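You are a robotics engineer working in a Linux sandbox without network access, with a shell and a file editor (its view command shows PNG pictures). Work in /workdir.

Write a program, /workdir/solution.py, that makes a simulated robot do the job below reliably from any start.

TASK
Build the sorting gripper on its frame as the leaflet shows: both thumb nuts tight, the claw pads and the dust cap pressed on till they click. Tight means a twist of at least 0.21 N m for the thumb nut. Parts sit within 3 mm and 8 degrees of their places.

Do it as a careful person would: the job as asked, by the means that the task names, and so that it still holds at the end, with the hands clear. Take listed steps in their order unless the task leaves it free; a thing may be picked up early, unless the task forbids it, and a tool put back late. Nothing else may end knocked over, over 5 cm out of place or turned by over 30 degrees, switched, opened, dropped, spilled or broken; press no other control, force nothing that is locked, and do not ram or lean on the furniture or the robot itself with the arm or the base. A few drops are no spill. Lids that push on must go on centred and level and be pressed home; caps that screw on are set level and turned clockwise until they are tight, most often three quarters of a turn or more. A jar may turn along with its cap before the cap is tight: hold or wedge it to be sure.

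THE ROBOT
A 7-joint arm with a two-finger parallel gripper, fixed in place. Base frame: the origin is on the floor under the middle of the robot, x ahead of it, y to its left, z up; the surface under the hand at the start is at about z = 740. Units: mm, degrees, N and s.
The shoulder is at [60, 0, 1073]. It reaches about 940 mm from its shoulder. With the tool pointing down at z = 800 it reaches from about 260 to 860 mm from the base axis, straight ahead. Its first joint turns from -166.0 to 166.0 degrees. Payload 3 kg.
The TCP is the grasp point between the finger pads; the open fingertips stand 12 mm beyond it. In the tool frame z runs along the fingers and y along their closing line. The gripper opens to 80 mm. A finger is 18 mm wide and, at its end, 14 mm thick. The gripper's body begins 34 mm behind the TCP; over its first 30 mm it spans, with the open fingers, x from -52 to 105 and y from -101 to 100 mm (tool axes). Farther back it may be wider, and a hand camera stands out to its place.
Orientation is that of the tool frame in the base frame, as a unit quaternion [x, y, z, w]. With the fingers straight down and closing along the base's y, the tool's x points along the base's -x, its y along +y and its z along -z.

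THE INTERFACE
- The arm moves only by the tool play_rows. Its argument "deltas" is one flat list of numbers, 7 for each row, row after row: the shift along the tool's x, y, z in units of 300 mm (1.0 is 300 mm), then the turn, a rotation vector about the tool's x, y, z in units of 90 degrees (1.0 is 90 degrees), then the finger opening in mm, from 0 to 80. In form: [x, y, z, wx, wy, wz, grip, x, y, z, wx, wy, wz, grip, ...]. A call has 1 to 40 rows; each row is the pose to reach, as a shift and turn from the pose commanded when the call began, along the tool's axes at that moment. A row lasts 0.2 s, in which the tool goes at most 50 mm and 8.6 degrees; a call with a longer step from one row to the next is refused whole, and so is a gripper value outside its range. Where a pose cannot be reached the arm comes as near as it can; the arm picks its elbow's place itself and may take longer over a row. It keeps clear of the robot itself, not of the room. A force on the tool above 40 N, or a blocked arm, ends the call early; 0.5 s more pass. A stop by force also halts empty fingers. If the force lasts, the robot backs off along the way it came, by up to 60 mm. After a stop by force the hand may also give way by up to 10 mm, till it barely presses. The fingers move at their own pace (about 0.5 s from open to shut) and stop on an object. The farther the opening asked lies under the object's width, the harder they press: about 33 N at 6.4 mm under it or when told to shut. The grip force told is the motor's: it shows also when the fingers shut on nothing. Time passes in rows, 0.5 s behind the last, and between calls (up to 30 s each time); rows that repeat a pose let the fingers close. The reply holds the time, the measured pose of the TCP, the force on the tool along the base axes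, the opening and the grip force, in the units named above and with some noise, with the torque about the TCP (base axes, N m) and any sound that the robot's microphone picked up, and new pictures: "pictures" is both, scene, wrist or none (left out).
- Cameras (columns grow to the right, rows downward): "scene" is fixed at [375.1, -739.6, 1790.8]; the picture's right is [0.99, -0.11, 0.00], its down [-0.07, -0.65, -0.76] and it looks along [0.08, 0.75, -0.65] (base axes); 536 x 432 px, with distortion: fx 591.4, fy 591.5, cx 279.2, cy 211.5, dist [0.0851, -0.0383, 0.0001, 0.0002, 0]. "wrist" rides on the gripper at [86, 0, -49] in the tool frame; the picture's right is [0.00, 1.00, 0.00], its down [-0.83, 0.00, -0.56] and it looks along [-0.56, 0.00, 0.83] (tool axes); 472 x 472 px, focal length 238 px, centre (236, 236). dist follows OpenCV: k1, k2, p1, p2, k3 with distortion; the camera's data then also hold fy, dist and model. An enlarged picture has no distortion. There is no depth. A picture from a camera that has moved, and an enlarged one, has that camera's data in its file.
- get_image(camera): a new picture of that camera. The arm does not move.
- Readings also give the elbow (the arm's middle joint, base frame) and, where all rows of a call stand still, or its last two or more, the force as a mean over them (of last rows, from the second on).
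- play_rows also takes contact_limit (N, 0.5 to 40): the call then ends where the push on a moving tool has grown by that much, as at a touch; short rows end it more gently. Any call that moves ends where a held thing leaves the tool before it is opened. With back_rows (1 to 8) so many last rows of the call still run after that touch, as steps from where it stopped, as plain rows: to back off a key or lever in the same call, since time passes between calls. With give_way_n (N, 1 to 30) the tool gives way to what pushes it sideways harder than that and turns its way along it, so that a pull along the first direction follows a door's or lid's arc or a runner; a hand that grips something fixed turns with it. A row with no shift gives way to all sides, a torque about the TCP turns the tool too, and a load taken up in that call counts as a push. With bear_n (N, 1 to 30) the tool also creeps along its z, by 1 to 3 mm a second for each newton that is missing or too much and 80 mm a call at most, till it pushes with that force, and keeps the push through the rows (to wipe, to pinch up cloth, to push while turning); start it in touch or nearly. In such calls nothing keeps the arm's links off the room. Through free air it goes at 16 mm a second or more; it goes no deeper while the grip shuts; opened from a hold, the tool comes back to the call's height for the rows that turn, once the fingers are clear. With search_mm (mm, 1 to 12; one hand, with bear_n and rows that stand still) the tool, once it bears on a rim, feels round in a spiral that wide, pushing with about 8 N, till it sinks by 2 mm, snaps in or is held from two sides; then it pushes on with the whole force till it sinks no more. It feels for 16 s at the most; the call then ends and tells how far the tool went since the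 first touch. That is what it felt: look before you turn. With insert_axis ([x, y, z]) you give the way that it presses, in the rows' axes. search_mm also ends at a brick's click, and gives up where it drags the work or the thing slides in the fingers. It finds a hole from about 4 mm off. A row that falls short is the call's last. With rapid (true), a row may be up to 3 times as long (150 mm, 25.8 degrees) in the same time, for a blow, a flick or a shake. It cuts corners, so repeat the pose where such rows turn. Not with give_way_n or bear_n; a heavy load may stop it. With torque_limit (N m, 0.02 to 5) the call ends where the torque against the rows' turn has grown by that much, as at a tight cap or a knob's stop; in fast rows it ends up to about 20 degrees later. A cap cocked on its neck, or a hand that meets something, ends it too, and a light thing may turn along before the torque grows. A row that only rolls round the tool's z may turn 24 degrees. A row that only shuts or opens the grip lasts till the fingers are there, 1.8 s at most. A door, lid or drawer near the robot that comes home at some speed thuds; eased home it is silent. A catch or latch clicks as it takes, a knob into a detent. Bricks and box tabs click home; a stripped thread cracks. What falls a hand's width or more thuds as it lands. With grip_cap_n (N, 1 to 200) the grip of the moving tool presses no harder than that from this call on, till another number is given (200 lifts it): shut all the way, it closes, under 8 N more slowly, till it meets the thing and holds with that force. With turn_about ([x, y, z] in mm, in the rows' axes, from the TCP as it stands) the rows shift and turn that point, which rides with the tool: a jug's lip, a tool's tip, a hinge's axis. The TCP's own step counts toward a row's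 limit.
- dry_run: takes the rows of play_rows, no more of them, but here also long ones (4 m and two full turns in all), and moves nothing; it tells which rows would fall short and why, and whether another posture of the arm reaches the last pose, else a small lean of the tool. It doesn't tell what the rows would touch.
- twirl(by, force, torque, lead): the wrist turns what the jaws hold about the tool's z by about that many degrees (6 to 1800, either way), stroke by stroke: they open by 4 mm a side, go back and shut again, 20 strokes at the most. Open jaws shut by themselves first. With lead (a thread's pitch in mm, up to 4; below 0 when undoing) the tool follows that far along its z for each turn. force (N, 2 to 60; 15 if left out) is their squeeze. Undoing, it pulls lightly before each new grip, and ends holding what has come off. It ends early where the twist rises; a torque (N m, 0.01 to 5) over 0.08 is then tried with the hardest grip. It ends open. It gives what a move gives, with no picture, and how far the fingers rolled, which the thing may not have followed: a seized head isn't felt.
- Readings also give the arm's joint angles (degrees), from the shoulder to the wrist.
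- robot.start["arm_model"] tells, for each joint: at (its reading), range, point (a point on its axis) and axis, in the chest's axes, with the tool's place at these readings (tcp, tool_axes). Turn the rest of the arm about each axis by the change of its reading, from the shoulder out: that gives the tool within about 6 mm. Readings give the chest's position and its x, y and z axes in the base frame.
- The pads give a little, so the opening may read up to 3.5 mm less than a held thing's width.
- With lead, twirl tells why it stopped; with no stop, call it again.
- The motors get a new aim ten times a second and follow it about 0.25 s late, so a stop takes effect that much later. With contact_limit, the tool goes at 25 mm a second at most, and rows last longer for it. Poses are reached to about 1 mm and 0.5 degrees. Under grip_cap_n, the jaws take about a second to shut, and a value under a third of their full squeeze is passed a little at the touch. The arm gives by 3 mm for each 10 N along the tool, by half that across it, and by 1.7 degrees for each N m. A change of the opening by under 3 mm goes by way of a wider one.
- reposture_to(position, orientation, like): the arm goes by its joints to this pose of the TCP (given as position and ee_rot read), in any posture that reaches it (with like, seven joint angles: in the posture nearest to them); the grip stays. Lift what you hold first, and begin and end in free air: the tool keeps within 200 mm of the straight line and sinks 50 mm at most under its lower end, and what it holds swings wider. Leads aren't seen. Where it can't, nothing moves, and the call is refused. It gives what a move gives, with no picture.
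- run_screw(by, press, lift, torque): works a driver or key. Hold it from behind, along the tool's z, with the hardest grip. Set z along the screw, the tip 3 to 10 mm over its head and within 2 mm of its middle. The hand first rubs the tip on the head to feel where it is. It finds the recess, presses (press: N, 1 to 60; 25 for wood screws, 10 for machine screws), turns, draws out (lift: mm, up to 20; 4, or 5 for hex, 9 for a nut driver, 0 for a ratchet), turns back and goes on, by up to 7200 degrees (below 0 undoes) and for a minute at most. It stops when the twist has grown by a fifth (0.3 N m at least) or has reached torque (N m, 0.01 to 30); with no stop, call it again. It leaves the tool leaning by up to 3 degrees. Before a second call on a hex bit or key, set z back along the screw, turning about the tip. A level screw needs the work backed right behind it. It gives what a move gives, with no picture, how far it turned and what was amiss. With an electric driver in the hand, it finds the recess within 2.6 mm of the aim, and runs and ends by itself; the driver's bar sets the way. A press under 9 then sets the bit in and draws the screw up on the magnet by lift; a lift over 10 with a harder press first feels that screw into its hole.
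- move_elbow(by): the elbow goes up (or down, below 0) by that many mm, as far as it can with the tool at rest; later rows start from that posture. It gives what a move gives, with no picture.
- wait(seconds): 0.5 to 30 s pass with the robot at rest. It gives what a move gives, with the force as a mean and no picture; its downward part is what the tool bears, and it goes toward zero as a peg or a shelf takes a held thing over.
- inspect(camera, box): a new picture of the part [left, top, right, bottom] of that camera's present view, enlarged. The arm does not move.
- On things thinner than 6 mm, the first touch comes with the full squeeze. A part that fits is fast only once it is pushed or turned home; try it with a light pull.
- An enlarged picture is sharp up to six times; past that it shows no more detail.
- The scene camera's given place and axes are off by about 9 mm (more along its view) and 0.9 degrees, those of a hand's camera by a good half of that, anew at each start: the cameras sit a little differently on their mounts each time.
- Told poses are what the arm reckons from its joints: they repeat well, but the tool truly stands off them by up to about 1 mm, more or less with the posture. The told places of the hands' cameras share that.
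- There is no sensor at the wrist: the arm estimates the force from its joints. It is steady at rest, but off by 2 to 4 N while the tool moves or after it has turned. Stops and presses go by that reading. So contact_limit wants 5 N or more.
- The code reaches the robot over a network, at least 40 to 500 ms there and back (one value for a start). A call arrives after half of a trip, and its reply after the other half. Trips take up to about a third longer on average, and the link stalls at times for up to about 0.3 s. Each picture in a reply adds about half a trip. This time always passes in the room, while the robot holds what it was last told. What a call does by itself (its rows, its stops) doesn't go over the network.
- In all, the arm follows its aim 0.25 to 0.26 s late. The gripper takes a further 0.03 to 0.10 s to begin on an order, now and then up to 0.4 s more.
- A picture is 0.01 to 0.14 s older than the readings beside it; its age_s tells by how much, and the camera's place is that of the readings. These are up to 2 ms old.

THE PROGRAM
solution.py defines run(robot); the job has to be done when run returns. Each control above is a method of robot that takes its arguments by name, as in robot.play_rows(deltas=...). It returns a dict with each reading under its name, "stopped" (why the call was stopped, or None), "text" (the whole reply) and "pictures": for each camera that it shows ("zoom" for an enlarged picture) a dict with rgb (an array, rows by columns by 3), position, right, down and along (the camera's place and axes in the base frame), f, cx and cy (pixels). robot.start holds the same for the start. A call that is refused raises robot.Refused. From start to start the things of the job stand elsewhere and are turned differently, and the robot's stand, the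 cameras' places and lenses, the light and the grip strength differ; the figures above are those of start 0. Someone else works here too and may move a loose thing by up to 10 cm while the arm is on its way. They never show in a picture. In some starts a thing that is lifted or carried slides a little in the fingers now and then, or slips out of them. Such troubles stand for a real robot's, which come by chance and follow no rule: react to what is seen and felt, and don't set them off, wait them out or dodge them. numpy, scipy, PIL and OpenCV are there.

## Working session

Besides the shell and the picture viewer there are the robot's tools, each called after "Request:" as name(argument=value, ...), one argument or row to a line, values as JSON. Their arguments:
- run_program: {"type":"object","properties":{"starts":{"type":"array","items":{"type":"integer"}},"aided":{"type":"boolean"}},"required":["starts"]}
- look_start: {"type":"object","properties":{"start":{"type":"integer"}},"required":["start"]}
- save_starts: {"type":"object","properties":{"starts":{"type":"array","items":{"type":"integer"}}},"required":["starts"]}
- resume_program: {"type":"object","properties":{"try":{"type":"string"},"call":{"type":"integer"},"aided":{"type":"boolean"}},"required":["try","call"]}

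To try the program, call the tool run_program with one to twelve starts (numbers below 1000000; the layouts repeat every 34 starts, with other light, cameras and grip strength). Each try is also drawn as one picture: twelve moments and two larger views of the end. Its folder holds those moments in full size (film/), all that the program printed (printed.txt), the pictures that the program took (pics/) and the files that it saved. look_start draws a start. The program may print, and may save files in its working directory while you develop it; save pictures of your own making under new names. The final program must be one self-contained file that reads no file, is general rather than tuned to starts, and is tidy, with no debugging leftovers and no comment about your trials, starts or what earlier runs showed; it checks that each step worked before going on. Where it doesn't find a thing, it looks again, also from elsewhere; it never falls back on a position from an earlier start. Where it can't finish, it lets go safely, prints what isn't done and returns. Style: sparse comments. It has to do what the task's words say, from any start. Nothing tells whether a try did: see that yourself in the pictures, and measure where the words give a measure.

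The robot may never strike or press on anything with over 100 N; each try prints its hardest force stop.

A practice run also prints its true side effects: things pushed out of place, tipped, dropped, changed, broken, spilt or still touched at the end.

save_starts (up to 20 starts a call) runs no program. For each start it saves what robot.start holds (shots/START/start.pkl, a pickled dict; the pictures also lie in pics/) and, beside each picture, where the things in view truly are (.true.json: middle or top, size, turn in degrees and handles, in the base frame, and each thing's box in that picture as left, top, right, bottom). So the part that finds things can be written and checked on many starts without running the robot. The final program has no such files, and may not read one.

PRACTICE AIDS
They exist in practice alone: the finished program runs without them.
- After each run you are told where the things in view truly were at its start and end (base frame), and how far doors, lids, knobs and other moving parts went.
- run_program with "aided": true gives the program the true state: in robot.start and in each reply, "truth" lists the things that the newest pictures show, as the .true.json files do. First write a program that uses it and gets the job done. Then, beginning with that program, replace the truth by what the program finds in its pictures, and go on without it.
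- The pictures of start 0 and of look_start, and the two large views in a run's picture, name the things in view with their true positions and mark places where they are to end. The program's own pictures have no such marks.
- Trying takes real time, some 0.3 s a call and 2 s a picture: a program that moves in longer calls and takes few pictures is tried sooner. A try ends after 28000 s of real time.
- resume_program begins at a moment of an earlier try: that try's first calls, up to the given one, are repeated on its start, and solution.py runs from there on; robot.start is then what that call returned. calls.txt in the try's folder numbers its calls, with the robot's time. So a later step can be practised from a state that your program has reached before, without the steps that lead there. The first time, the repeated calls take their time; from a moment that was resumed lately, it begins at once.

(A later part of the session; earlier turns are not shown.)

```bash
cd /workdir && cat src/30_fit.py src/35_search.py src/40_arm.py
```

```text
# ---------------------------------------------------------------- pictures and edge fitting

class View:
    """A picture without distortion; `mount` corrects the camera pose that came with it."""

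    def __init__(self, picture, mount=np.eye(4), blockers=()):
        self.rgb = np.ascontiguousarray(picture['rgb'], np.uint8)
        self.f, self.centre = float(picture['f']), np.array([picture['cx'], picture['cy']], float) - 0.5
        self.told = np.eye(4)
        axes = np.c_[picture['right'], picture['down'], picture['along']]
        self.told[:3, :3] = Rotation.from_matrix(axes).as_matrix()
        self.told[:3, 3] = picture['position']
        self.blockers, self.white = list(blockers), None
        self.masks, self.maps = {}, None
        self.size = np.array(self.rgb.shape[1::-1])
        self.tone = np.log(cv2.GaussianBlur(self.rgb.astype(np.float32), (0, 0), 0.9) + 25)
        self.remount(mount)

    def remount(self, mount):
        self.T = self.told @ mount
        self.eye = self.T[:3, 3]

    def mask(self, colour):
        if colour not in self.masks:
            self.masks[colour] = colour_mask(self, colour)
        return self.masks[colour]

    def edge_maps(self):
        if self.maps is None:
            self.maps = edge_maps(self.tone)
        return self.maps

    def project(self, points, T=None):
        T = self.T if T is None else T
        local = (np.asarray(points, float) - T[:3, 3]) @ T[:3, :3]
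        return self.centre + self.f * local[..., :2] / np.maximum(local[..., 2:], 1e-3)

    def mm_per_px(self, points):
        return np.maximum((np.asarray(points, float) - self.eye) @ self.T[:3, 2], 1.0) / self.f

    def shows(self, points, margin=4):
        px = self.project(points)
        return ((px > margin) & (px < self.size - 1 - margin)).all(-1)

    def on_level(self, px, z):
        px = (np.asarray(px, float) - self.centre) / self.f
        ray = px @ self.T[:3, :2].T + self.T[:3, 2]
        return self.eye + ray * (z - self.eye[2]) / np.minimum(ray[..., 2:], -1e-3)

    def normals(self, points, along):
        px = self.project(points)
        way = unit(self.project(points + 0.1 * along) - px)
        return px, np.stack([-way[..., 1], way[..., 0]], -1)


def sample(image, px):
    flat = px.reshape(-1, 2).astype(np.float32)
    grid = np.resize(flat, (len(flat) // 1024 + 1, 1024, 2))
    out = cv2.remap(image, grid, None, cv2.INTER_LINEAR, borderMode=cv2.BORDER_REPLICATE)
    return out.reshape(-1, *image.shape[2:])[:len(flat)].reshape(*px.shape[:-1], *image.shape[2:])


class Matches:
    """For each model edge point, the picture's edges that lie across it within `reach` mm."""

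    def __init__(self, view, T, points, along, reach, step):
        self.view, self.points = view, points
        world = apply(T, points)
        self.px, self.normal = view.normals(world, along @ T[:3, :3].T)
        self.scale = view.mm_per_px(world)
        self.sigma = np.hypot(0.12, 0.3 * self.scale)
        typical = float(np.median(self.scale))
        pitch = max(0.5, 0.08 / typical)
        span = max(2, int(round(0.15 / typical / pitch)))
        n = int(np.clip(reach / typical, 3, 90) / pitch) + span + 1
        across = np.arange(-n, n + 1) * pitch
        beside = np.linspace(-1, 1, 5) * np.clip(min(0.4 * step, 0.7) / typical, 1, 6)
        way = self.normal[:, ::-1] * [1, -1]
        grid = (self.px[:, None, None] + self.normal[:, None, None] * across[:, None, None]
                + way[:, None, None] * beside[:, None])
        profile = sample(view.tone, grid).mean(2)
        change = profile[:, 2 * span:] - profile[:, :-2 * span]
        grey = change.mean(-1)
        slope = np.sqrt(grey ** 2 + 1.5 * ((change - grey[..., None]) ** 2).mean(-1))
        floor = np.median(slope, 1, keepdims=True) if slope.shape[1] > 8 * span else slope.min(1, keepdims=True)
        left, mid, right = slope[:, :-2], slope[:, 1:-1], slope[:, 2:]
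        peak = np.where((mid > left) & (mid >= right), np.maximum(mid - floor, 0), 0)
        where = across[span + 1:-span - 1] + pitch * 0.5 * (left - right) / np.minimum(left - 2 * mid + right, -1e-6)
        best = np.argsort(-peak, 1)[:, :4]
        self.where, strength = np.take_along_axis(where, best, 1), np.take_along_axis(peak, best, 1)
        self.worth = strength ** 2 / (strength ** 2 + 0.04 ** 2) * (strength / (strength[:, :1] + 1e-6)) ** 0.35

    def moved(self, T, camera=None):
        return ((self.view.project(apply(T, self.points), camera) - self.px) * self.normal).sum(1)

    def choose(self, moved, tolerance):
        """The likeliest edge for each point, and how much it counts."""
        tolerance = np.maximum(tolerance, 2.5 * self.sigma)
        off = (self.where - moved[:, None]) * (self.scale / tolerance)[:, None]
        weight = self.worth * np.exp(-0.5 * np.minimum(off ** 2, 60))
        pick, rows = weight.argmax(1), np.arange(len(moved))
        return self.where[rows, pick], weight[rows, pick]


def settle(matches, motion, spread, tolerances, start=None):
    """Robust Gauss-Newton. motion(x, matches) gives the points' travel; spread is the prior on x."""
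    spread = np.asarray(spread, float)
    free = np.flatnonzero(spread > 0)
    x = np.zeros(len(spread)) if start is None else start.copy()
    gain = np.concatenate([m.scale / m.sigma for m in matches])
    for tolerance in tolerances:
        now = [motion(x, m) for m in matches]
        target, weight = (np.concatenate(v) for v in zip(*[m.choose(d, tolerance) for m, d in zip(matches, now)]))
        now = np.concatenate(now)
        slopes = np.array([np.concatenate([motion(x + 0.01 * np.eye(len(x))[k], m) for m in matches]) - now
                           for k in free]).T / 0.01
        w = 0.3 * weight * gain ** 2
        system = slopes.T @ (slopes * w[:, None]) + np.diag(spread[free] ** -2.0)
        x[free] += np.linalg.solve(system, slopes.T @ (w * (target - now)) - x[free] / spread[free] ** 2)
    return x


def gather(shape, T, views, reach, step, others=()):
    found = [(view, *visible_edges(shape, T, view, step, others)) for view in views]
    return [Matches(view, T, points, along, reach, step) for view, points, along in found if len(points) > 3]


def fit(shape, T, views, spread, reaches=(4, 1.5), step=1.5, others=(), about=np.eye(4)):
    """Refine a pose on the edges of the pictures. Returns it with the share of edges confirmed."""
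    before, after = T @ about, inv(about)
    x, matches = np.zeros(6), []
    for reach in reaches:
        matches = gather(shape, before @ twist(x) @ after, views, reach, step, others)
        if sum(len(m.points) for m in matches) < 12:
            return T, 0.0
        tolerances = np.geomspace(reach / 2, reach / 7, 5)
        x = settle(matches, lambda v, m: m.moved(before @ twist(v) @ after), spread, tolerances, x)
    T = before @ twist(x) @ after
    return T, float(np.concatenate([m.choose(m.moved(T), 0.4)[1] for m in matches]).mean())


def fit_with_mount(shape, T, mount, views, reaches, step=3):
    """Like fit for a shape on the table, but also refines the camera mount that the views share."""
    x, spread = np.zeros(12), (15, 15, 0, 0, 0, 3, 10, 10, 15, 1.5, 1.5, 1.5)
    for reach in reaches:
        matches = gather(shape, T @ twist(x), views, reach, step)
        x = settle(matches, lambda v, m: m.moved(T @ twist(v), m.view.told @ mount @ twist(v[6:])),
                   spread, np.geomspace(reach / 2, reach / 6, 6), x)
        for view in views:
            view.remount(mount @ twist(x[6:]))
    return T @ twist(x), mount @ twist(x[6:])


# ---------------------------------------------------------------- searching a picture

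def colour_mask(view, colour):
    """Pixels that may have this colour, judged against the table's."""
    rgb = np.log(cv2.GaussianBlur(view.rgb.astype(np.float32), (0, 0), 1.2) + 6) - view.white
    red, yellow = rgb[..., 0] - rgb[..., 1], rgb[..., 1] - rgb[..., 2]
    warm, light = red + yellow, rgb.mean(-1)
    if colour == 'black':
        small = cv2.resize(light, None, fx=0.25, fy=0.25, interpolation=cv2.INTER_AREA)
        n = int(np.clip(view.f / 18, 9, 99))
        around = cv2.resize(cv2.morphologyEx(small, cv2.MORPH_CLOSE, np.ones((n, n))), light.shape[::-1])
        return (light < around - 0.15) & (np.abs(warm) < 0.6)
    return {'orange': (red > 0.35) & (yellow > 0.1), 'brass': (red > 0.08) & (red < 0.65) & (yellow > 0.3),
            'red': (red > 0.55) & (yellow < 0.35), 'blue': warm < -0.65, 'slate': warm < -0.2,
            'grey': np.abs(warm + 0.1) < 0.45, 'any': light > -9}[colour]


def edge_maps(tone):
    """For eight directions, how surely an edge crosses near each pixel."""
    gx, gy = (cv2.Sobel(tone, cv2.CV_32F, *d) / 8 for d in ((1, 0), (0, 1)))
    xx, yy, xy = (cv2.GaussianBlur(g.mean(-1), (0, 0), 0.8) for g in (gx * gx, gy * gy, gx * gy))
    power, angle = np.hypot(xx - yy, 2 * xy), 0.5 * np.arctan2(2 * xy, xx - yy)
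    sure = power / (power + 0.012 ** 2 + 6 * np.median(power) + 0.5 * cv2.GaussianBlur(power, (0, 0), 3))
    maps = [sure * np.cos(angle - k * np.pi / 8).astype(np.float32) ** 6 for k in range(8)]
    return np.array([cv2.GaussianBlur(cv2.dilate(m, np.ones((3, 3))), (0, 0), 0.8) for m in maps])


def search(shape, view, level, mask, anchor, yaws, rest=np.eye(4), stride=2, keep=4):
    """Rough poses of a shape that rests at this level with its anchor point on the mask, best first."""
    maps = view.edge_maps()
    anchor = apply(rest, anchor)
    px = np.argwhere(mask[::stride, ::stride])[:, ::-1] * stride
    spots = view.on_level(px, level + anchor[2])
    step = sum(cv2.arcLength(o.astype(np.float32), True) for p in shape for o in (p.outline, *p.holes)) / 70
    tiles = np.unique(np.floor(px / (0.3 * view.f)), axis=0, return_inverse=True)[1].ravel()
    found = []
    for tile in np.unique(tiles):
        here = spots[tiles == tile]
        middle = here.mean(0)
        for yaw in yaws:
            T = pose(*middle, yaw) @ pose(*-anchor) @ rest
            edges = [e for prism in shape for e in prism.edges(apply(inv(T), view.eye), step)]
            points = apply(T, np.vstack([e[0] for e in edges]))
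            normal = view.normals(points, np.vstack([e[1] for e in edges]) @ T[:3, :3].T)[1]
            way = np.round(np.arctan2(normal[:, 1], normal[:, 0]) * 8 / np.pi).astype(int) % 8
            shifts = here - middle
            for part in (slice(None, None, 4), slice(None)):
                at = np.clip(np.rint(view.project(points[part] + shifts[:, None])), 0, view.size - 1).astype(int)
                score = maps[way[part], at[..., 1], at[..., 0]].mean(1)
                order = np.argsort(-score)[:20 + len(score) // 12]
                shifts, score = shifts[order], score[order]
            found += [(s, middle + d, shifted(T, d)) for s, d in distinct(zip(score, shifts), 12, 2)]
    return [(s, T) for s, _, T in distinct(sorted(found, key=lambda f: -f[0]), 12, keep)]


def distinct(ranked, apart, most):
    kept = []
    for item in ranked:
        if all(norm(item[1] - other[1]) > apart for other in kept):
            kept.append(item)
            if len(kept) == most:
                break
    return kept


def undistorted(picture):
    if 'dist' not in picture:
        return picture
    f, cx, cy = picture['f'], picture['cx'] - 0.5, picture['cy'] - 0.5
    lens = np.array([[f, 0, cx], [0, picture.get('fy', f), cy], [0, 0, 1.0]])
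    ideal = np.array([[f, 0, cx], [0, f, cy], [0, 0, 1.0]])
    rgb = np.ascontiguousarray(picture['rgb'], np.uint8)
    return {**picture, 'rgb': cv2.undistort(rgb, lens, np.asarray(picture['dist'], float), None, ideal)}


def table_white(views):
    """The commonest bright colour, which is the table's."""
    rgb = np.log(np.vstack([cv2.blur(v.rgb, (5, 5))[::6, ::6].reshape(-1, 3) for v in views]) + 6.0)
    light = rgb.mean(1)
    return np.median(rgb[light >= np.median(light)], 0).astype(np.float32)


# ---------------------------------------------------------------- the hand and the arm

TABLE = 740.0
TIP = 12.0
SHOULDER = np.array([60.0, 0.0, 1073.0])
DOWN = np.diag([-1.0, 1.0, -1.0, 1.0])
CAMERA = np.array([[0, -0.82682, -0.56246, 86], [1, 0, 0, 0], [0, -0.56246, 0.82682, -49], [0, 0, 0, 1]])


def tool_at(x, y, z, heading, lean=0.0, roll=0.0):
    """Fingers down, the camera looking towards `heading`; `lean` tips the fingers away from that."""
    return pose(x, y, z, heading) @ DOWN @ twist([0, 0, 0, roll, 0, 0]) @ twist([0, 0, 0, 0, lean, 0])


def heading_of(T):
    q = Rotation.from_matrix((T @ DOWN)[:3, :3]).as_quat()
    return float(np.degrees(2 * np.arctan2(q[2], q[3])))


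def outward(point):
    return bearing(point[:2] - SHOULDER[:2])


def distance_out(point):
    return float(norm(point[:2] - SHOULDER[:2]))


def wrist_turn(T):
    """The hand's heading against the arm's, unwrapped over the last joint's range."""
    return wrap(heading_of(T) - outward(T[:3, 3]) - 45) + 45


def stretch_and_turn(T):
    """Shoulder-to-wrist distance and the last joint's turn, with the elbow up."""
    z = T[:3, 2]
    axis = T[:3, 3] - 207 * z - SHOULDER
    forearm = unit(axis * [1, 1, 0])
    for _ in range(3):
        offset = unit(forearm - (forearm @ z) * z)
        wrist = axis - 88 * offset
        d = norm(wrist)
        bend = np.arccos(np.clip((d * d + 392.8 ** 2 - 326.6 ** 2) / (2 * d * 392.8), -1, 1))
        pitch = max(np.arcsin(wrist[2] / d) - bend - 0.212, -1.0, np.arcsin(z[2]) + 0.15)
        forearm = unit(wrist * [1, 1, 0]) * np.cos(pitch) + UP * np.sin(pitch)
    turn = np.degrees(np.arctan2(np.cross(offset, T[:3, 0]) @ z, -offset @ T[:3, 0]))
    return d, wrap(turn - 45) + 45


def in_reach(T, spare=0.0):
    stretch, turn = stretch_and_turn(T)
    return 204 + spare < stretch < 717.5 - spare and -113 + spare < turn < 203 - spare


def hand_shape(opening):
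    shape = [Prism(box(-24, 24, -103, 103), -105, -34)]
    for s in SIDES:
        inner = opening / 2
        shape += [Prism(box(-9.5, 9.5, s * (inner - 0.3), s * (inner + 15)), -7, TIP + 0.5),
                  Prism(box(-11, 11, s * (inner + 8), s * (inner + 27)), -34, -7)]
    return shape


def slab(x0, x1, y0, y1, z, step):
    x, y = (np.linspace(a, b, int(abs(b - a) / step) + 2) for a, b in ((x0, x1), (y0, y1)))
    return at_height(np.stack(np.meshgrid(x, y), -1).reshape(-1, 2), z)


BODY_SKIN = np.vstack([slab(-21, 21, -101, 101, -34, 7), slab(-52, -30, -17, 17, -44, 9),
                       slab(70, 106, -20, 20, -46, 9), slab(70, 108, -20, 20, -80, 20),
                       *[at_height(walk(box(-32, 32, -104, 104), 20)[0], z) for z in (-65, -105)],
                       *[at_height(circle(0, 0, d, 24), z) for d, z in ((180, -135), (150, -200), (150, -270))]])


def hand_skin(opening):
    fingers = [slab(-9, 9, s * opening / 2, s * (opening / 2 + np.interp(z, (-23, TIP), (26.5, 14))), z, 5)
               for s in SIDES for z in (TIP, 8, 3, -3, -10, -17, -25)]
    return np.vstack([BODY_SKIN, *fingers])


def clearance(points, solids, enough=20.0):
    """Least distance from the points to the solids, capped at `enough`."""
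    least = enough
    for shape, T in solids:
        local = apply(inv(T), points)
        for prism in shape:
            low, high = np.r_[prism.outline.min(0), prism.z0], np.r_[prism.outline.max(0), prism.z1]
            near = local[((local > low - least) & (local < high + least)).all(1)]
            if len(near):
                side = np.roll(prism.outline, -1, 0) - prism.outline
                rel = near[:, None, :2] - prism.outline
                t = np.clip((rel * side).sum(-1) / np.maximum((side * side).sum(-1), 1e-9), 0, 1)
                flat = norm(rel - t[..., None] * side).min(1) * ~inside(prism.outline, near)
                upright = np.maximum(0, np.maximum(prism.z0 - near[:, 2], near[:, 2] - prism.z1))
                least = min(least, float(np.hypot(flat, upright).min()))
    return least


def between(A, B, spacing=25.0):
    """Poses from A (left out) to B, turning the hand the way that its last joint can."""
    turns = wrist_turn(A), wrist_turn(B)
    leans = [turn_of(inv(tool_at(0, 0, 0, heading_of(T))) @ T) for T in (A, B)]
    n = int(max(norm(B[:3, 3] - A[:3, 3]) / spacing, abs(turns[1] - turns[0]) / 12, norm(leans[1] - leans[0]) / 6)) + 1
    path = []
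    for t in np.arange(1, n) / n:
        p, turn, lean = (a + (b - a) * t for a, b in ((A[:3, 3], B[:3, 3]), turns, leans))
        path.append(tool_at(*p, outward(p) + turn) @ twist([0, 0, 0, *lean]))
    return path + [B]


class Arm:
    def __init__(self, robot):
        self.robot = robot
        self.heard = ''
        self.read(robot.start)
        self.opening = min(self.width, 80.0)

    def read(self, reply):
        self.reply = reply
        self.T = pose(*reply['position'])
        self.T[:3, :3] = Rotation.from_quat(reply['ee_rot']).as_matrix()
        self.width = float(reply['grip_width'])
        self.torque = float(reply['moment'][2])
        self.stopped = reply['stopped']
        self.heard += str(reply.get('heard') or '')
        debug_reply(reply)

    @property
    def height(self):
        return self.T[2, 3]

    def play(self, poses, openings=None, **options):
        steps = [inv(self.T) @ T for T in poses]
        openings = openings or [self.opening] * len(poses)
        rows = [np.r_[step[:3, 3] / 300, turn_of(step) / 90, opening] for step, opening in zip(steps, openings)]
        self.opening = openings[-1]
        self.read(self.robot.play_rows(deltas=np.ravel(rows).tolist(), **options))
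        return not self.stopped

    def follow(self, path, speed=220.0, **options):
        """Through the poses, easing in and out. False if something stopped the move."""
        path = [self.T, *path]
        legs = [inv(a) @ b for a, b in zip(path, path[1:])]
        legs = [np.r_[leg[:3, 3], turn_of(leg)] for leg in legs]
        ends = np.cumsum([0] + [max(norm(leg[:3]) / (0.2 * speed), norm(leg[3:]) / 7.8, 1e-6) for leg in legs])
        pace = np.ones(int(np.ceil(ends[-1])))
        if speed > 60:
            pace = np.r_[0.4, pace, 0.4]
        poses = []
        for at in np.cumsum(pace) * ends[-1] / pace.sum():
            i = min(np.searchsorted(ends, at), len(legs)) - 1
            poses.append(path[i] @ twist(legs[i] * (at - ends[i]) / (ends[i + 1] - ends[i])))
        while poses:
            n = 1
            while n < min(40, len(poses)) and norm(turn_of(inv(self.T) @ poses[n])) < 160:
                n += 1
            if not self.play(poses[:n], **options):
                return False
            poses = poses[n:]
        return True

    def move(self, T, speed=220.0, **options):
        return self.follow(between(self.T, T), speed, **options)

    def lower(self, T, limit, speed=25.0):
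        """Down to T or to a touch. Returns the height that is left."""
        self.move(T, speed, contact_limit=limit)
        for _ in range(3):
            before = self.height
            if not self.stopped or before - T[2, 3] < 2:
                break
            self.move(raised(self.T, T[2, 3] - before), speed, contact_limit=limit)
            if before - self.height < 1:
                break
        return self.height - T[2, 3]

    def bear(self, newtons, poses=None, **options):
        self.play(poses or [self.T] * 5, bear_n=newtons, insert_axis=(-self.T[2, :3]).tolist(), **options)

    def set_opening(self, opening):
        self.play([self.T] * 2, [float(np.clip(opening, 0, 80))] * 2)

    def rest(self):
        self.read(self.robot.wait(seconds=0.5))
```

```bash
cd /workdir && cat src/50_bench.py
```

```text
# ---------------------------------------------------------------- what is known of the bench

class Setback(Exception):
    """A step did not work out; it may be tried again."""


ON_TABLE = (8, 8, 0, 0, 0, 10)
TABLE_TOP = [Prism(box(-700, 700, -230, 600), -40, 0)]


class Part:
    def __init__(self, kind, T, score=1.0):
        self.kind, self.T, self.score = kind, T, score
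        self.grip = None

    @property
    def middle(self):
        return apply(self.T, self.kind.middle)

    @property
    def solid(self):
        return self.kind.shape, self.T

    @property
    def skin(self):
        return apply(self.T, self.kind.skin)

    def overlaps(self, other):
        if norm(self.middle - other.middle) > self.kind.radius + other.kind.radius:
            return False
        return any(inside(a.kind.shape[0].outline, apply(inv(a.T) @ b.T, b.kind.face)).mean() > 0.12
                   for a, b in ((self, other), (other, self)))


def colour_share(kind, T, view):
    face = apply(T, kind.face)
    face = face[view.shows(face)]
    if len(face) < 0.6 * len(kind.face):
        return 0.0
    px = np.rint(view.project(face)).astype(int)
    return float(view.mask(kind.colour)[px[:, 1], px[:, 0]].mean())


def silhouettes(view, solids):
    mask = np.zeros(view.rgb.shape[:2], np.uint8)
    for shape, T in solids:
        for prism in shape:
            outline = prism.outline if len(prism.outline) > 8 else np.vstack([prism.outline, walk(prism.outline, 15)[0]])
            corners = apply(T, np.vstack([at_height(outline, z) for z in (prism.z0, prism.z1)]))
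            corners = corners[(corners - view.eye) @ view.T[:3, 2] > 8]
            if len(corners) > 2:
                cv2.fillConvexPoly(mask, cv2.convexHull(np.rint(view.project(corners)).astype(np.int32)), 1)
    return mask > 0


def detect(view, kinds, allowed):
    """The parts of these kinds that lie on the table within the allowed pixels."""
    found = []
    for kind in kinds:
        mask = view.mask(kind.colour) & allowed
        if kind.colour == 'grey':
            n = int(np.clip(0.8 * kind.radius * view.f / (view.eye[2] - TABLE), 9, 151))
            mask &= cv2.blur(view.edge_maps().max(0), (n, n)) > 0.2
        for rough, T in search(kind.shape, view, TABLE, mask, kind.anchor, kind.yaws, keep=kind.count + 3):
            if rough > 0.3:
                T, score = fit(kind.shape, T, [view], ON_TABLE, (5, 2.5), kind.radius / 25 + 0.8)
                if score > 0.45 and colour_share(kind, T, view) > 0.5:
                    found.append(Part(kind, T, score))
    return found


def likeliest(parts, used):
    """Of overlapping finds the best one, and no more of a kind than the kit has left."""
    kept = []
    for part in sorted(parts, key=lambda p: -p.score - 0.002 * p.kind.radius):
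        known = sum(p.kind is part.kind for p in [*used, *kept])
        if known < part.kind.count and not any(part.overlaps(p) for p in kept):
            kept.append(part)
    return kept


class Bench:
    """The frame, the leaflet and the parts, as the cameras found them, and the ways between them."""

    def __init__(self, robot):
        self.robot, self.arm = robot, Arm(robot)
        self.mount = np.eye(4)
        self.frame = self.leaflet = self.white = None
        self.loose, self.fitted = [], {}
        self.held = None

    def solids(self, but=None):
        fixed = [(FRAME, self.frame), (LEAFLET_BULK, self.leaflet)]
        return fixed + [p.solid for p in [*self.loose, *self.fitted.values()] if p is not but]

    def obstacles(self, but=None):
        return [(TABLE_TOP, self.frame), *self.solids(but)]

    def carried(self):
        return [(self.held.kind.shape, self.arm.T @ self.held.T)] if self.held else []

    # ---- moving

    def route(self, goal):
        start = self.arm.T
        skin = hand_skin(max(self.arm.width, self.arm.opening))[::2]
        if self.held:
            skin = np.vstack([skin, self.held.skin])
        solids = self.obstacles()
        needed = min(clearance(apply(T, skin), solids, 13) for T in (start, goal)) - 1
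        for rise in (0, 25, 50, 80, 120, 200, 280):
            for pull in (0, 80, 160, 260):
                level = min(max(start[2, 3], goal[2, 3]) + rise, TABLE + 400)
                stops = [T.copy() for T in (start, *between(start, goal, 150)[:-1], goal)]
                for T in stops:
                    out = distance_out(T[:3, 3])
                    T[:2, 3] += unit(T[:2, 3] - SHOULDER[:2]) * (max(out - pull, min(out, 330) if T is stops[0] or T is stops[-1] else 330) - out)
                    T[2, 3] = level if rise else T[2, 3]
                path = [T for a, b in zip([start, *stops], [*stops, goal]) for T in between(a, b, 15)]
                if all(in_reach(T, -2) for T in path[2:]) and all(
                        clearance(apply(T, skin), solids, 13) >= needed for T in path):
                    return path
        raise Setback('no clear way for the hand')

    def travel(self, goal, speed=220.0):
        if not self.arm.follow(self.route(goal), speed):
            raise Setback(f'stopped on the way ({self.arm.stopped})')
        self.arm.rest()

    def over_frame(self, x, y, z, heading):
        """A tool pose in the frame's axes, drawn in to where the arm reaches."""
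        T = self.frame @ tool_at(x, y, z, heading)
        for _ in range(60):
            if in_reach(T, 8):
                break
            T[:2, 3] += unit(T[:2, 3] - SHOULDER[:2]) * 10 * np.sign(500 - distance_out(T[:3, 3]))
        return T

    # ---- looking

    def wrist_view(self, picture):
        axes = np.c_[picture['right'], picture['down'], picture['along']]
        self.arm.T[:3, :3] = Rotation.from_matrix(axes @ CAMERA[:3, :3].T).as_matrix()
        hand = hand_shape(self.arm.width), self.arm.T.copy()
        view = View({**picture, 'position': apply(self.arm.T, CAMERA[:3, 3])}, self.mount, [hand])
        view.white = self.white
        return view

    def wide(self):
        return self.wrist_view(self.robot.get_image(camera='wrist')['pictures']['wrist'])

    def enlarged(self, middle, half):
        size = len(self.robot.start['pictures']['wrist']['rgb'])
        half = int(np.clip(half, size / 12, size / 2))
        x, y = np.clip(np.rint(middle), half, size - half).astype(int).tolist()
        return self.robot.inspect(camera='wrist', box=[x - half, y - half, x + half, y + half])['pictures']['zoom']

    def close_up(self, points, margin=8):
        """An enlarged wrist picture that just holds these points."""
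        lens = self.robot.start['pictures']['wrist']
        local = apply(inv(self.arm.T @ CAMERA @ self.mount), points)
        px = local[:, :2] / np.maximum(local[:, 2:], 5) * lens['f'] + [lens['cx'], lens['cy']]
        px = np.clip(px, 0, len(lens['rgb']))
        half = np.ptp(px, axis=0).max() / 2 + margin
        if half > 0.42 * len(lens['rgb']):
            return self.wide()
        return self.wrist_view(self.enlarged((px.min(0) + px.max(0)) / 2, half))

    def mosaic(self):
        """The wrist picture at twice the resolution, pieced together from enlargements."""
        picture = self.robot.get_image(camera='wrist')['pictures']['wrist']
        size = len(picture['rgb'])
        whole = {**picture, **{key: 2 * picture[key] for key in ('f', 'cx', 'cy')}}
        whole['rgb'] = cv2.resize(np.ascontiguousarray(picture['rgb']), None, fx=2, fy=2, interpolation=cv2.INTER_CUBIC)
        for middle in ((0.25, 0.7), (0.75, 0.7), (0.25, 0.25), (0.75, 0.25)):
            piece = self.enlarged(np.multiply(middle, size), size / 4 + 2)
            k = whole['f'] / piece['f']
            place = np.array([[k, 0, whole['cx'] - 0.5 - k * (piece['cx'] - 0.5)],
                              [0, k, whole['cy'] - 0.5 - k * (piece['cy'] - 0.5)]])
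            cv2.warpAffine(np.ascontiguousarray(piece['rgb']), place, (2 * size, 2 * size), whole['rgb'],
                           cv2.INTER_LINEAR, cv2.BORDER_TRANSPARENT)
        return self.wrist_view(whole)

    def table_pixels(self, view, centre=None, radius=0.0):
        """The pixels that show bare table or loose parts, optionally only around a spot."""
        px = np.stack(np.meshgrid(*map(np.arange, view.size)), -1)
        spots = view.on_level(px, TABLE + 10)
        local = apply(inv(self.frame), spots)
        allowed = (np.abs(local[..., 0]) < 720) & (local[..., 1] > -290) & (local[..., 1] < 520)
        allowed &= norm(spots - view.eye) < 2.3 * (view.eye[2] - TABLE)
        if centre is not None:
            allowed &= norm((spots - centre)[..., :2]) < radius
        return allowed & ~silhouettes(view, [(FRAME, self.frame), (LEAFLET, self.leaflet), *view.blockers])

    def find_frame_in(self, picture):
        view = View(undistorted(picture))
        view.white = table_white([view])
        slate = cv2.erode(view.mask('slate').astype(np.uint8), np.ones((7, 7))) > 0
        fits = [fit(FRAME, T, [view], (20, 20, 15, 0, 0, 5), (12, 6), 5)
                for _, T in search(FRAME, view, TABLE, slate, (0, -70, 6), range(0, 360, 3), keep=2)]
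        T, score = max(fits, key=lambda f: f[1], default=(None, 0))
        if score < 0.5:
            return False
        self.frame = raised(T, TABLE - T[2, 3])
        behind = apply(inv(T), view.on_level(np.stack(np.meshgrid(*map(np.arange, view.size)), -1), T[2, 3]))
        behind = (np.abs(behind[..., 0]) < 300) & (np.abs(behind[..., 1] - 300) < 130)
        fits = [fit(LEAFLET, L, [view], (10, 10, 3, 0.3, 3, 3), (12, 6), 5) for _, L in
                search(LEAFLET, view, T[2, 3], behind, (0, 0, 0), yaw_of(T) + np.arange(-36, 36, 1.5), LEAFLET_LEAN, keep=2)]
        L, score = max(fits, key=lambda f: f[1], default=(None, 0))
        if score > 0.6:
            self.leaflet = self.frame @ inv(T) @ L
        return score > 0.6

    def find_frame(self):
        if self.find_frame_in(self.robot.start['pictures']['scene']):
            return
        for way in outward(self.arm.T[:3, 3]) * 0.3 + np.array([0, 45, 90, -45, -90]):
            self.arm.move(tool_at(*apply(pose(*SHOULDER[:2], TABLE + 400, way), (400, 0, 0)), way))
            if any(self.find_frame_in(self.robot.get_image(camera=c)['pictures'][c]) for c in ('scene', 'wrist')):
                return
        raise Setback('the frame and the leaflet were not found')

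    def calibrate(self):
        """Views of the frame from three sides give both its place and how the wrist camera sits."""
        leaflet = inv(self.frame) @ self.leaflet
        self.travel(self.over_frame(0, -70, 260, 90))
        views = [self.wide()]
        near = silhouettes(views[0], [([Prism(circle(0, -70, 160), 5, 6)], self.frame)])
        found = search(FRAME, views[0], TABLE, near, (0, -70, 6), yaw_of(self.frame) + np.arange(-4.5, 5, 1.5))
        T, score = max((fit(FRAME, T, views, (15, 15, 15, 1, 1, 3), (12, 6, 3), 4) for _, T in found), key=lambda f: f[1])
        self.frame = pose(*T[:2, 3], TABLE, yaw_of(T))
        self.leaflet = self.frame @ leaflet
        self.mount = inv(views[0].told) @ self.frame @ inv(T) @ views[0].T
        views[0].remount(self.mount)
        ahead = outward(self.frame[:3, 3]) - yaw_of(self.frame)
        for heading, height in ((ahead + 100, 170), (ahead + 10, 135), (ahead - 80, 170)):
            self.travel(self.over_frame(0, 0, height, heading))
            views += [self.wide(), self.close_up(apply(self.frame, at_height(box(-50, 50, -18, 105), 30)))]
        self.frame, self.mount = fit_with_mount(FRAME, self.frame, self.mount, views, (14, 10, 6, 3, 1.5))
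        self.leaflet = self.frame @ leaflet
        T, score = fit(LEAFLET, self.leaflet, views[:1], (15, 15, 0, 0, 0, 3), (30, 15, 6), 6, about=inv(LEAFLET_LEAN))
        debug('leaflet', score, T[:3, 3] - self.leaflet[:3, 3], yaw_of(T) - yaw_of(self.leaflet))
        debug_keep('leaflet', views[0], self.leaflet, T)
        if score > 0.6:
            self.leaflet = T
        score = fit(FRAME, self.frame, views, (0.01,) * 6, (1.5,), 4)[1]
        debug('calibrated', score, self.frame[:3, 3], yaw_of(self.frame), self.mount[:3, 3], turn_of(self.mount))
        if score < 0.55:
            self.mount = np.eye(4)
            raise Setback('the wrist camera could not be calibrated on the frame')

    def survey_from(self, x, y, z, heading):
        self.arm.opening = 80.0
        self.travel(self.over_frame(x, y, z, heading))
        view = self.mosaic()
        allowed = self.table_pixels(view)
        if self.white is None:
            bare = self.table_pixels(view, apply(self.frame, (x, 0, 0)), 170)
            view.white = self.white = np.log(np.median(view.rgb[bare], 0) + 6).astype(np.float32)
        debug_keep('survey', view, self.frame, self.leaflet)
        for part in self.loose:
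            if view.shows(part.middle) and allowed[tuple(view.project(part.middle).astype(int)[::-1])]:
                part.score = min(part.score, 0.5)
        used = list(self.fitted.values())
        kinds = [kind for kind in KINDS.values() if sum(p.kind is kind for p in used) < kind.count]
        self.loose = likeliest(self.loose + detect(view, kinds, allowed), used)
        debug('survey', [(p.kind.name, round(p.score, 2)) for p in self.loose if p.score < 0.6], len(self.loose))
```

```bash
cd /workdir && cat src/60_handle.py src/70_build.py
```

```text
# ---------------------------------------------------------------- picking up and setting down

class Lost(Setback):
    """A part is no longer where it was, or no longer in the hand."""

    def __init__(self, why, spot):
        super().__init__(why)
        self.spot = spot


class Grasp:
    """The tool's pose `G` in a part's axes. Fingers that come `skew` turn the part into line as they shut."""

    def __init__(self, grip, heading, lean=0.0, gap=14.0, skew=0.0, higher=0.0):
        a = np.radians(lean)
        self.grip, self.lean, self.skew = grip, lean, skew
        self.opening = min(grip.width + gap + abs(skew), 80.0)
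        self.G = tool_at(grip.x, grip.y, grip.tip + higher + TIP * np.cos(a) + 9 * abs(np.sin(a)), heading, lean)
        self.swing = pose(grip.x, grip.y, 0, skew) @ pose(-grip.x, -grip.y)


RELEASE_GAP = 8.0
STATIONS = [(340, -95, 330, 90), (-320, -95, 330, 90), (300, 60, 260, 30), (-300, 60, 260, 150),
            (200, -120, 240, 20), (-200, -120, 240, 160), (0, 40, 240, 90)]


def look_height(kind):
    return 45 + 0.4 * kind.radius


class Handler(Bench):
    def room_for_hand(self, T, opening, rise, but=None):
        """The hand's clearance at T and on its way down there from `rise` above; negative if out of reach."""
        if not (in_reach(T, 2) and in_reach(raised(T, rise))) or apply(T, BODY_SKIN)[:, 2].min() < TABLE + 7:
            return -1.0
        skin, solids = apply(T, hand_skin(opening)), self.solids(but)
        room = clearance(skin, solids, 8)
        if but and room > 0:
            room = min(room, clearance(apply(T, BODY_SKIN), [but.solid], 8))
        return room

    def room_for_part(self, kind, T, but, enough):
        part = Part(kind, T)
        return (clearance(np.vstack([part.skin[::2], part.middle]), self.solids(but), enough) >= enough
                and not any(part.overlaps(p) for p in self.loose if p is not but))

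    def seat_for(self, step, seat, G, width, room=0.8):
        """Of the seat's equivalent turns the handiest for this grasp, with its cost; None if none will do."""
        handiest = 110 if step.kind.name == 'nut' else wrist_turn(self.frame @ tool_at(*step.seat[:3, 3], 90))
        turns = [seat @ pose(yaw=a) for a in np.arange(0, 360, step.kind.period or 5)]
        for S in sorted(turns, key=lambda S: abs(wrist_turn(S @ G) - handiest)):
            if self.room_for_hand(S @ G, width + RELEASE_GAP, step.drop + 12) > room:
                return S, abs(wrist_turn(S @ G) - handiest) / 30
        return None

    def seating_grasps(self, step):
        """The most upright grasps with which the hand can bring a part onto this seat, with their costs."""
        grip, found = step.kind.grips[0], []
        for leans in ((0,), (12, -12), (20, -20)):
            for lean, heading in product(leans, grip.headings):
                seat = self.seat_for(step, self.frame @ step.seat, Grasp(grip, heading, lean).G, grip.width)
                if seat:
                    found += [(seat[1] + cost, Grasp(grip, heading, lean, gap)) for gap, cost in ((14, 0), (7, 4))]
            if found:
                return found
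        raise Setback('the hand cannot get at its seat')

    def best_grasp(self, grasps, part, T):
        options = []
        for cost, grasp in grasps:
            room = self.room_for_hand(T @ grasp.G, grasp.opening, look_height(part.kind), part)
            if room > 1.5:
                options.append((cost + abs(wrist_turn(T @ grasp.G) - 20) / 60 - room, grasp))
        return min(options, key=lambda o: o[0])[1] if options else None

    def fetching_grasps(self, part):
        """Any grasps at all that get at the part, the plainest first."""
        kind, options = part.kind, []
        leans = [s * a for a in (0, 10, 17, 23, 28, 33, 38, 43) for s in SIDES][1:]
        for rank, grip in enumerate(kind.grips):
            skews = (0, 15, -15, 30, -30, 42, -42) if kind.radius > 25 and grip.width < 25 else (0,)
            for heading, lean, skew, higher in product(grip.headings, leans, skews, (0, grip.spare)):
                grasp = Grasp(grip, heading, lean, 12, skew, higher)
                stretch, turn = stretch_and_turn(part.T @ grasp.swing @ grasp.G)
                strain = max(stretch - 700, 225 - stretch, 0) + max(abs(turn - 45) - 130, 0) / 3
                options.append((abs(lean) + 0.7 * abs(skew) + 2 * higher + 2 * rank + strain, grasp))
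        options.sort(key=lambda o: o[0])
        for room, (_, grasp) in product((5, 1.5), options):
            T = part.T @ grasp.swing
            if (self.room_for_hand(T @ grasp.G, grasp.opening, look_height(kind), part) > room
                    and (not grasp.skew or self.room_for_part(kind, T, part, 1))):
                yield grasp

    def free_place(self, part, G, opening, grasps):
        """The nearest clear place on the table where one of these grasps can take the part up again."""
        spots = [s for s in apply(self.frame, slab(-480, 480, -150, 180, 0, 22)) if 320 < distance_out(s) < 760]
        turns = (0, 25, -25, 50, -50, 90, -90, 135, -135)
        for *spot, turn in sorted(([*s, t] for s in spots for t in turns), key=lambda o: norm(o[:2] - part.middle[:2]) + abs(o[3])):
            T = pose(*spot, yaw_of(part.T) + turn) @ pose(*-part.kind.middle[:2])
            if (in_reach(T @ G, 5) and apply(inv(self.frame) @ T, part.kind.skin)[:, 1].min() > -185
                    and self.room_for_part(part.kind, T, part, 20) and self.room_for_hand(T @ G, opening, 45, part) > 6
                    and (not grasps or self.best_grasp(grasps, part, T))):
                return T
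        return None

    def find(self, step, last_seen=None):
        stations = list(STATIONS)
        if last_seen is not None:
            x, y, _ = apply(inv(self.frame), last_seen)
            self.survey_from(x, min(y - 60, 120), 260, 90)
        while not any(p.kind is step.kind for p in self.loose):
            if not stations:
                raise Setback('it was not found')
            self.survey_from(*stations.pop(0))
        seat = (self.frame @ step.seat)[:3, 3]
        return min((p for p in self.loose if p.kind is step.kind), key=lambda p: norm(p.middle - seat))

    def pick(self, part, grasp):
        arm, kind = self.arm, part.kind
        arm.opening = grasp.opening
        self.travel(raised(part.T @ grasp.swing @ grasp.G, look_height(kind)))
        view = self.close_up(part.skin, 12)
        T, score = fit(kind.shape, part.T, [view], ON_TABLE, (5, 2, 1), kind.step, self.solids(part))
        debug('table', score, colour_share(kind, T, view), d6(part.T, T))
        debug_keep('table', view, kind.name, T)
        if score < 0.58:
            self.loose.remove(part)
            raise Lost('it is not where it was', part.middle)
        part.T = T if kind.period else pose(*T[:3, 3], yaw_of(part.T))
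        goal = part.T @ grasp.swing @ grasp.G
        if not arm.move(raised(goal, 32)) or arm.lower(raised(goal, 5), 10) > 2 or arm.lower(goal, 10) > 2:
            arm.move(raised(arm.T, 50))
            raise Lost('the fingers met something beside it', part.middle)
        arm.set_opening(0)
        debug('grip', arm.width, arm.reply['grip_force'], d6(goal, arm.T))
        if abs(arm.width - grasp.grip.width + 1) > 3:
            arm.set_opening(grasp.opening)
            arm.move(raised(arm.T, 50))
            self.loose.remove(part)
            raise Lost('the fingers missed it', part.middle)
        x, _, z = (inv(arm.T) @ goal)[:3, 3]
        self.loose.remove(part)
        self.held = Part(kind, pose(x, 0, z) @ inv(grasp.G))
        self.held.grip = grasp.grip
        arm.move(raised(arm.T, 40), 100)
        self.check_held()

    def check_held(self):
        if self.arm.width < self.held.grip.width - 7:
            spot, self.held = self.arm.T[:3, 3].copy(), None
            raise Lost('it slipped out of the fingers', spot)

    def carry(self, goal):
        arrived = self.arm.follow(self.route(goal), 150)
        why = self.arm.stopped
        self.arm.rest()
        self.check_held()
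        if not arrived:
            raise Setback(f'stopped on the way ({why})')

    def look_in_hand(self):
        """Measures how the part sits in the fingers. Returns how far it has slid, in mm."""
        held, kind = self.held, self.held.kind
        view = self.close_up(apply(self.arm.T, held.skin), 16)
        tool, solids = self.arm.T, self.solids()

        def match(x, z, pitch, turning):
            T = tool @ twist([x, 0, z, 0, pitch, 0]) @ held.T
            return fit(kind.shape, T, [view], (3, 0.5, 3, 0.3, turning, 0.7), (4, 2, 1), kind.step, solids, inv(held.T))

        T, score = match(0, 0, 0, 0)
        slides = [(0, 0, 0), (0, 5, 0), *[(0, 0, p) for p in (7, -7, 15, -15, 25, -25)], (5, 3, 0), (-5, 0, 0), (0, 10, 0)]
        for slide in slides:
            other, better = match(*slide, 4)
            if better > score + (0.04 if kind.radius < 30 else 0):
                T, score = other, better
            if score > 0.74:
                break
        debug('hand', score, d6(tool, T @ inv(held.T)), self.arm.width)
        debug_keep('hand', view, kind.name, T, tool, inv(held.T))
        if score < 0.5:
            raise Setback('it is not seen clearly in the fingers')
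        before, held.T = held.skin, inv(tool) @ T
        return float(norm(held.skin - before).max())

    def let_go(self):
        self.arm.set_opening(self.held.grip.width + RELEASE_GAP)
        part, self.held = Part(self.held.kind, self.arm.T @ self.held.T), None
        return part

    def put_down(self, grasps=()):
        arm, held = self.arm, self.held
        place = self.free_place(Part(held.kind, arm.T @ held.T), inv(held.T), held.grip.width + RELEASE_GAP, grasps)
        if place is None:
            raise Setback('there is no room to set it down')
        self.carry(raised(place @ inv(held.T), 40))
        if arm.lower(raised(place @ inv(held.T), -1), 7) > 15:
            arm.move(raised(arm.T, 20))
            self.loose.append(Part(held.kind, place, 0.0))
            raise Setback('something lies where it was to be set down')
        self.let_go()
        self.loose.append(Part(held.kind, place))
        arm.move(raised(arm.T, 45), 100)
        return self.loose[-1]

    def take(self, step, last_seen=None):
        """Ends with a part for this step in the hand, held so that it can be fitted."""
        grasps = self.seating_grasps(step)
        if self.held:
            self.put_down(grasps)
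        part = self.find(step, last_seen)
        if not self.best_grasp(grasps, part, part.T):
            grasp = next(self.fetching_grasps(part), None)
            if not grasp:
                raise Lost('the hand cannot get at it', part.middle)
            debug('fetch', grasp.lean, grasp.skew, distance_out(part.middle))
            self.pick(part, grasp)
            part = self.put_down(grasps)
        self.pick(part, self.best_grasp(grasps, part, part.T))


# ---------------------------------------------------------------- assembling

PITCH = 1.5
THREAD_START = 8.0
STROKE = 150.0
TIGHT = 0.21
CLICK_ON = ('pad', 'cap')


class Builder(Handler):
    def seat_of(self, step):
        """Where the part belongs; a link follows the yoke's pin."""
        if step.kind.name != 'link':
            return self.frame @ step.seat
        s = np.sign(step.seat[0, 3])
        turn = wrap(yaw_of(inv(self.frame) @ self.fitted['yoke'].T), 180)
        a, b = np.array([70 * s, 40]), apply(pose(0, 85, 0, turn), (18 * s, 0, 0))[:2]
        return self.frame @ pose(*(a + b) / 2, step.seat[2, 3], bearing(b - a))

    def frame_offset(self):
        """Where the frame appears from the present pose, against where it is taken to be."""
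        others = [p.solid for p in self.fitted.values()] + self.carried()
        T, score = fit(FRAME, self.frame, [self.wide()], (1, 1, 0.5, 0, 0, 0.3), (2, 1), 2, others)
        debug('frame', score, d6(self.frame, T))
        return T @ inv(self.frame) if score > 0.55 else np.eye(4)

    def insert(self, step):
        """Lowers the held part onto its seat, feeling for the hole where it rests on a rim."""
        arm, held, name = self.arm, self.held, step.kind.name
        allowed = 1.6 + THREAD_START * (name == 'nut')
        for _ in range(4):
            choice = self.seat_for(step, self.seat_of(step), inv(held.T), held.grip.width, 0.2)
            if not choice:
                raise Setback('it has slid too far in the fingers')
            self.carry(raised(choice[0] @ inv(held.T), step.drop + 12))
            if self.look_in_hand() > 3:
                continue
            seat = self.frame_offset() @ choice[0]
            goal = seat @ inv(held.T)
            arm.move(raised(goal, step.drop + 6), 30)
            arm.move(raised(goal, step.drop + 2), 20)
            left = arm.lower(raised(goal, -1), 6, 12) - 1
            debug('in', d6(goal, arm.T))
            for newtons in (22, 30, 30) if name in CLICK_ON else (8, 8, 8):
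                self.check_held()
                if self.clicked() if name in CLICK_ON else left < allowed:
                    break
                arm.bear(newtons, search_mm=3)
                left, before = arm.height - goal[2, 3], left
                debug('search', d6(goal, arm.T))
                if left > allowed:
                    left = arm.lower(raised(arm.T, -left - 1), 6, 12) - 1
                if left > max(allowed, before - 1):
                    break
            self.check_held()
            if left < allowed and (name != 'nut' or self.start_thread()):
                return seat
            arm.move(raised(arm.T, goal[2, 3] + step.drop + 12 - arm.height), 50)
        raise Setback('it would not go onto its seat')

    def clicked(self):
        return 'snap' in self.arm.heard or 'click' in self.arm.heard

    def start_thread(self):
        """Turns the nut on under a light push, then tries it with a light pull."""
        arm = self.arm
        axis = pose(*(arm.T @ self.held.T)[:3, 3])
        arm.bear(8, [axis @ pose(yaw=-a) @ inv(axis) @ arm.T for a in np.linspace(0, STROKE, 21)])
        before = arm.height
        arm.move(raised(arm.T, 5.5), 15)
        debug('pull', arm.height - before, arm.reply['contact_force'])
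        return arm.height - before < 1.5

    def regrip_nut(self, centre, turn):
        """Opens, winds the wrist back by whole lobes to about this turn, and shuts again."""
        arm, grip = self.arm, KINDS['nut'].grips[0]
        back = 30 * round((turn - wrist_turn(arm.T)) / 30)
        level = tool_at(*centre + UP * (grip.tip + TIP), heading_of(arm.T))
        poses = [level] * 2 + [level @ pose(yaw=-a) for a in np.linspace(0, back, abs(back) // 22 + 2)]
        arm.play(poses + [poses[-1]] * 2, [grip.width + RELEASE_GAP] * (len(poses) + 1) + [0.0])

    def wring(self):
        """Turns on in small steps with the hardest grip. Returns the twist that the nut withstood."""
        arm, readings = self.arm, []
        for _ in range(13):
            arm.play([arm.T @ pose(yaw=3)])
            readings.append(arm.torque)
            if sum(readings[-3:]) > 3 * 0.45:
                break
        arm.set_opening(KINDS['nut'].grips[0].width + RELEASE_GAP)
        idle = []
        for _ in range(4):
            arm.rest()
            idle.append(arm.torque)
        debug('wring', np.array(readings), np.array(idle))
        return np.convolve(readings, np.ones(3) / 3).max() - np.mean(idle)

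    def screw_down(self, seat):
        arm, gap = self.arm, THREAD_START
        sink = PITCH * STROKE / 360
        for _ in range(22):
            gap -= sink
            self.regrip_nut(seat[:3, 3] + UP * max(gap, 0), 45 + STROKE / 2)
            rows = [arm.T @ pose(0, 0, sink * t * (gap > 0), STROKE * t) for t in np.linspace(0, 1, 9)[1:]]
            free = arm.play(rows, torque_limit=0.3)
            debug('stroke', round(gap, 1), d6(seat, arm.T)[:3], round(wrist_turn(arm.T)), arm.width, arm.torque, arm.reply['contact_force'])
            if arm.width < 26:
                raise Lost('the nut came off its post', seat[:3, 3])
            if gap < (-1 if free else 2.5):
                self.regrip_nut(seat[:3, 3], 65)
                if self.wring() > TIGHT + 0.07:
                    return
        raise Lost('the nut did not get tight', seat[:3, 3])

    def check_seated(self, step, seat):
        self.arm.move(raised(self.arm.T, 55), 100)
        self.arm.rest()
        part = Part(step.kind, seat)
        view = self.close_up(part.skin, 12)
        turns = (0, 10, 20) if step.kind.name == 'nut' else (0,)
        part.T, score = max((fit(step.kind.shape, seat @ pose(yaw=a), [view], (1, 1, 3, 1, 1, 5), (4, 2, 1),
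                                 step.kind.step, self.solids()) for a in turns), key=lambda f: f[1])
        debug('placed', score, d6(seat, part.T))
        debug_keep('placed', view, step.kind.name, part.T)
        off = norm(part.middle - apply(seat, step.kind.middle))
        if score < 0.55 or off > 2.5 or tilt_of(part.T) > 5:
            raise Lost('it is not seen on its seat', part.middle)
        if step.kind.name in CLICK_ON and not self.clicked():
            raise Lost('it did not click', part.middle)
        self.fitted[step.name] = part

    def assemble(self, step):
        last_seen = None
        for _ in range(6):
            debug('=====', step.name, self.arm.reply['clock'], self.arm.reply['joint angles'])
            try:
                self.take(step, last_seen)
                self.arm.heard = ''
                seat = self.insert(step)
                self.let_go()
                if step.kind.name == 'nut':
                    self.screw_down(seat)
                self.check_seated(step, seat)
                return
            except Setback as setback:
                print(f'{step.name}: {setback}')
                last_seen = getattr(setback, 'spot', None)
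                if 'not found' in str(setback): break
        raise Setback(f'gave up on the {step.name}')

    def withdraw(self):
        if self.held:
            self.put_down()
        self.travel(self.over_frame(0, -70, 260, 90))


def run(robot):
    builder = Builder(robot)
    try:
        builder.find_frame()
        builder.calibrate()
        for station in STATIONS[:2]:
            builder.survey_from(*station)
        for step in STEPS:
            builder.assemble(step)
    except Setback as setback:
        print(f'Stopped: {setback}')
    try:
        builder.withdraw()
    except Setback as setback:
        print(f'The hand could not withdraw: {setback}')
    missing = [step.name for step in STEPS if step.name not in builder.fitted]
    print('Not done: ' + ', '.join(missing) if missing else 'The gripper is built.')
```

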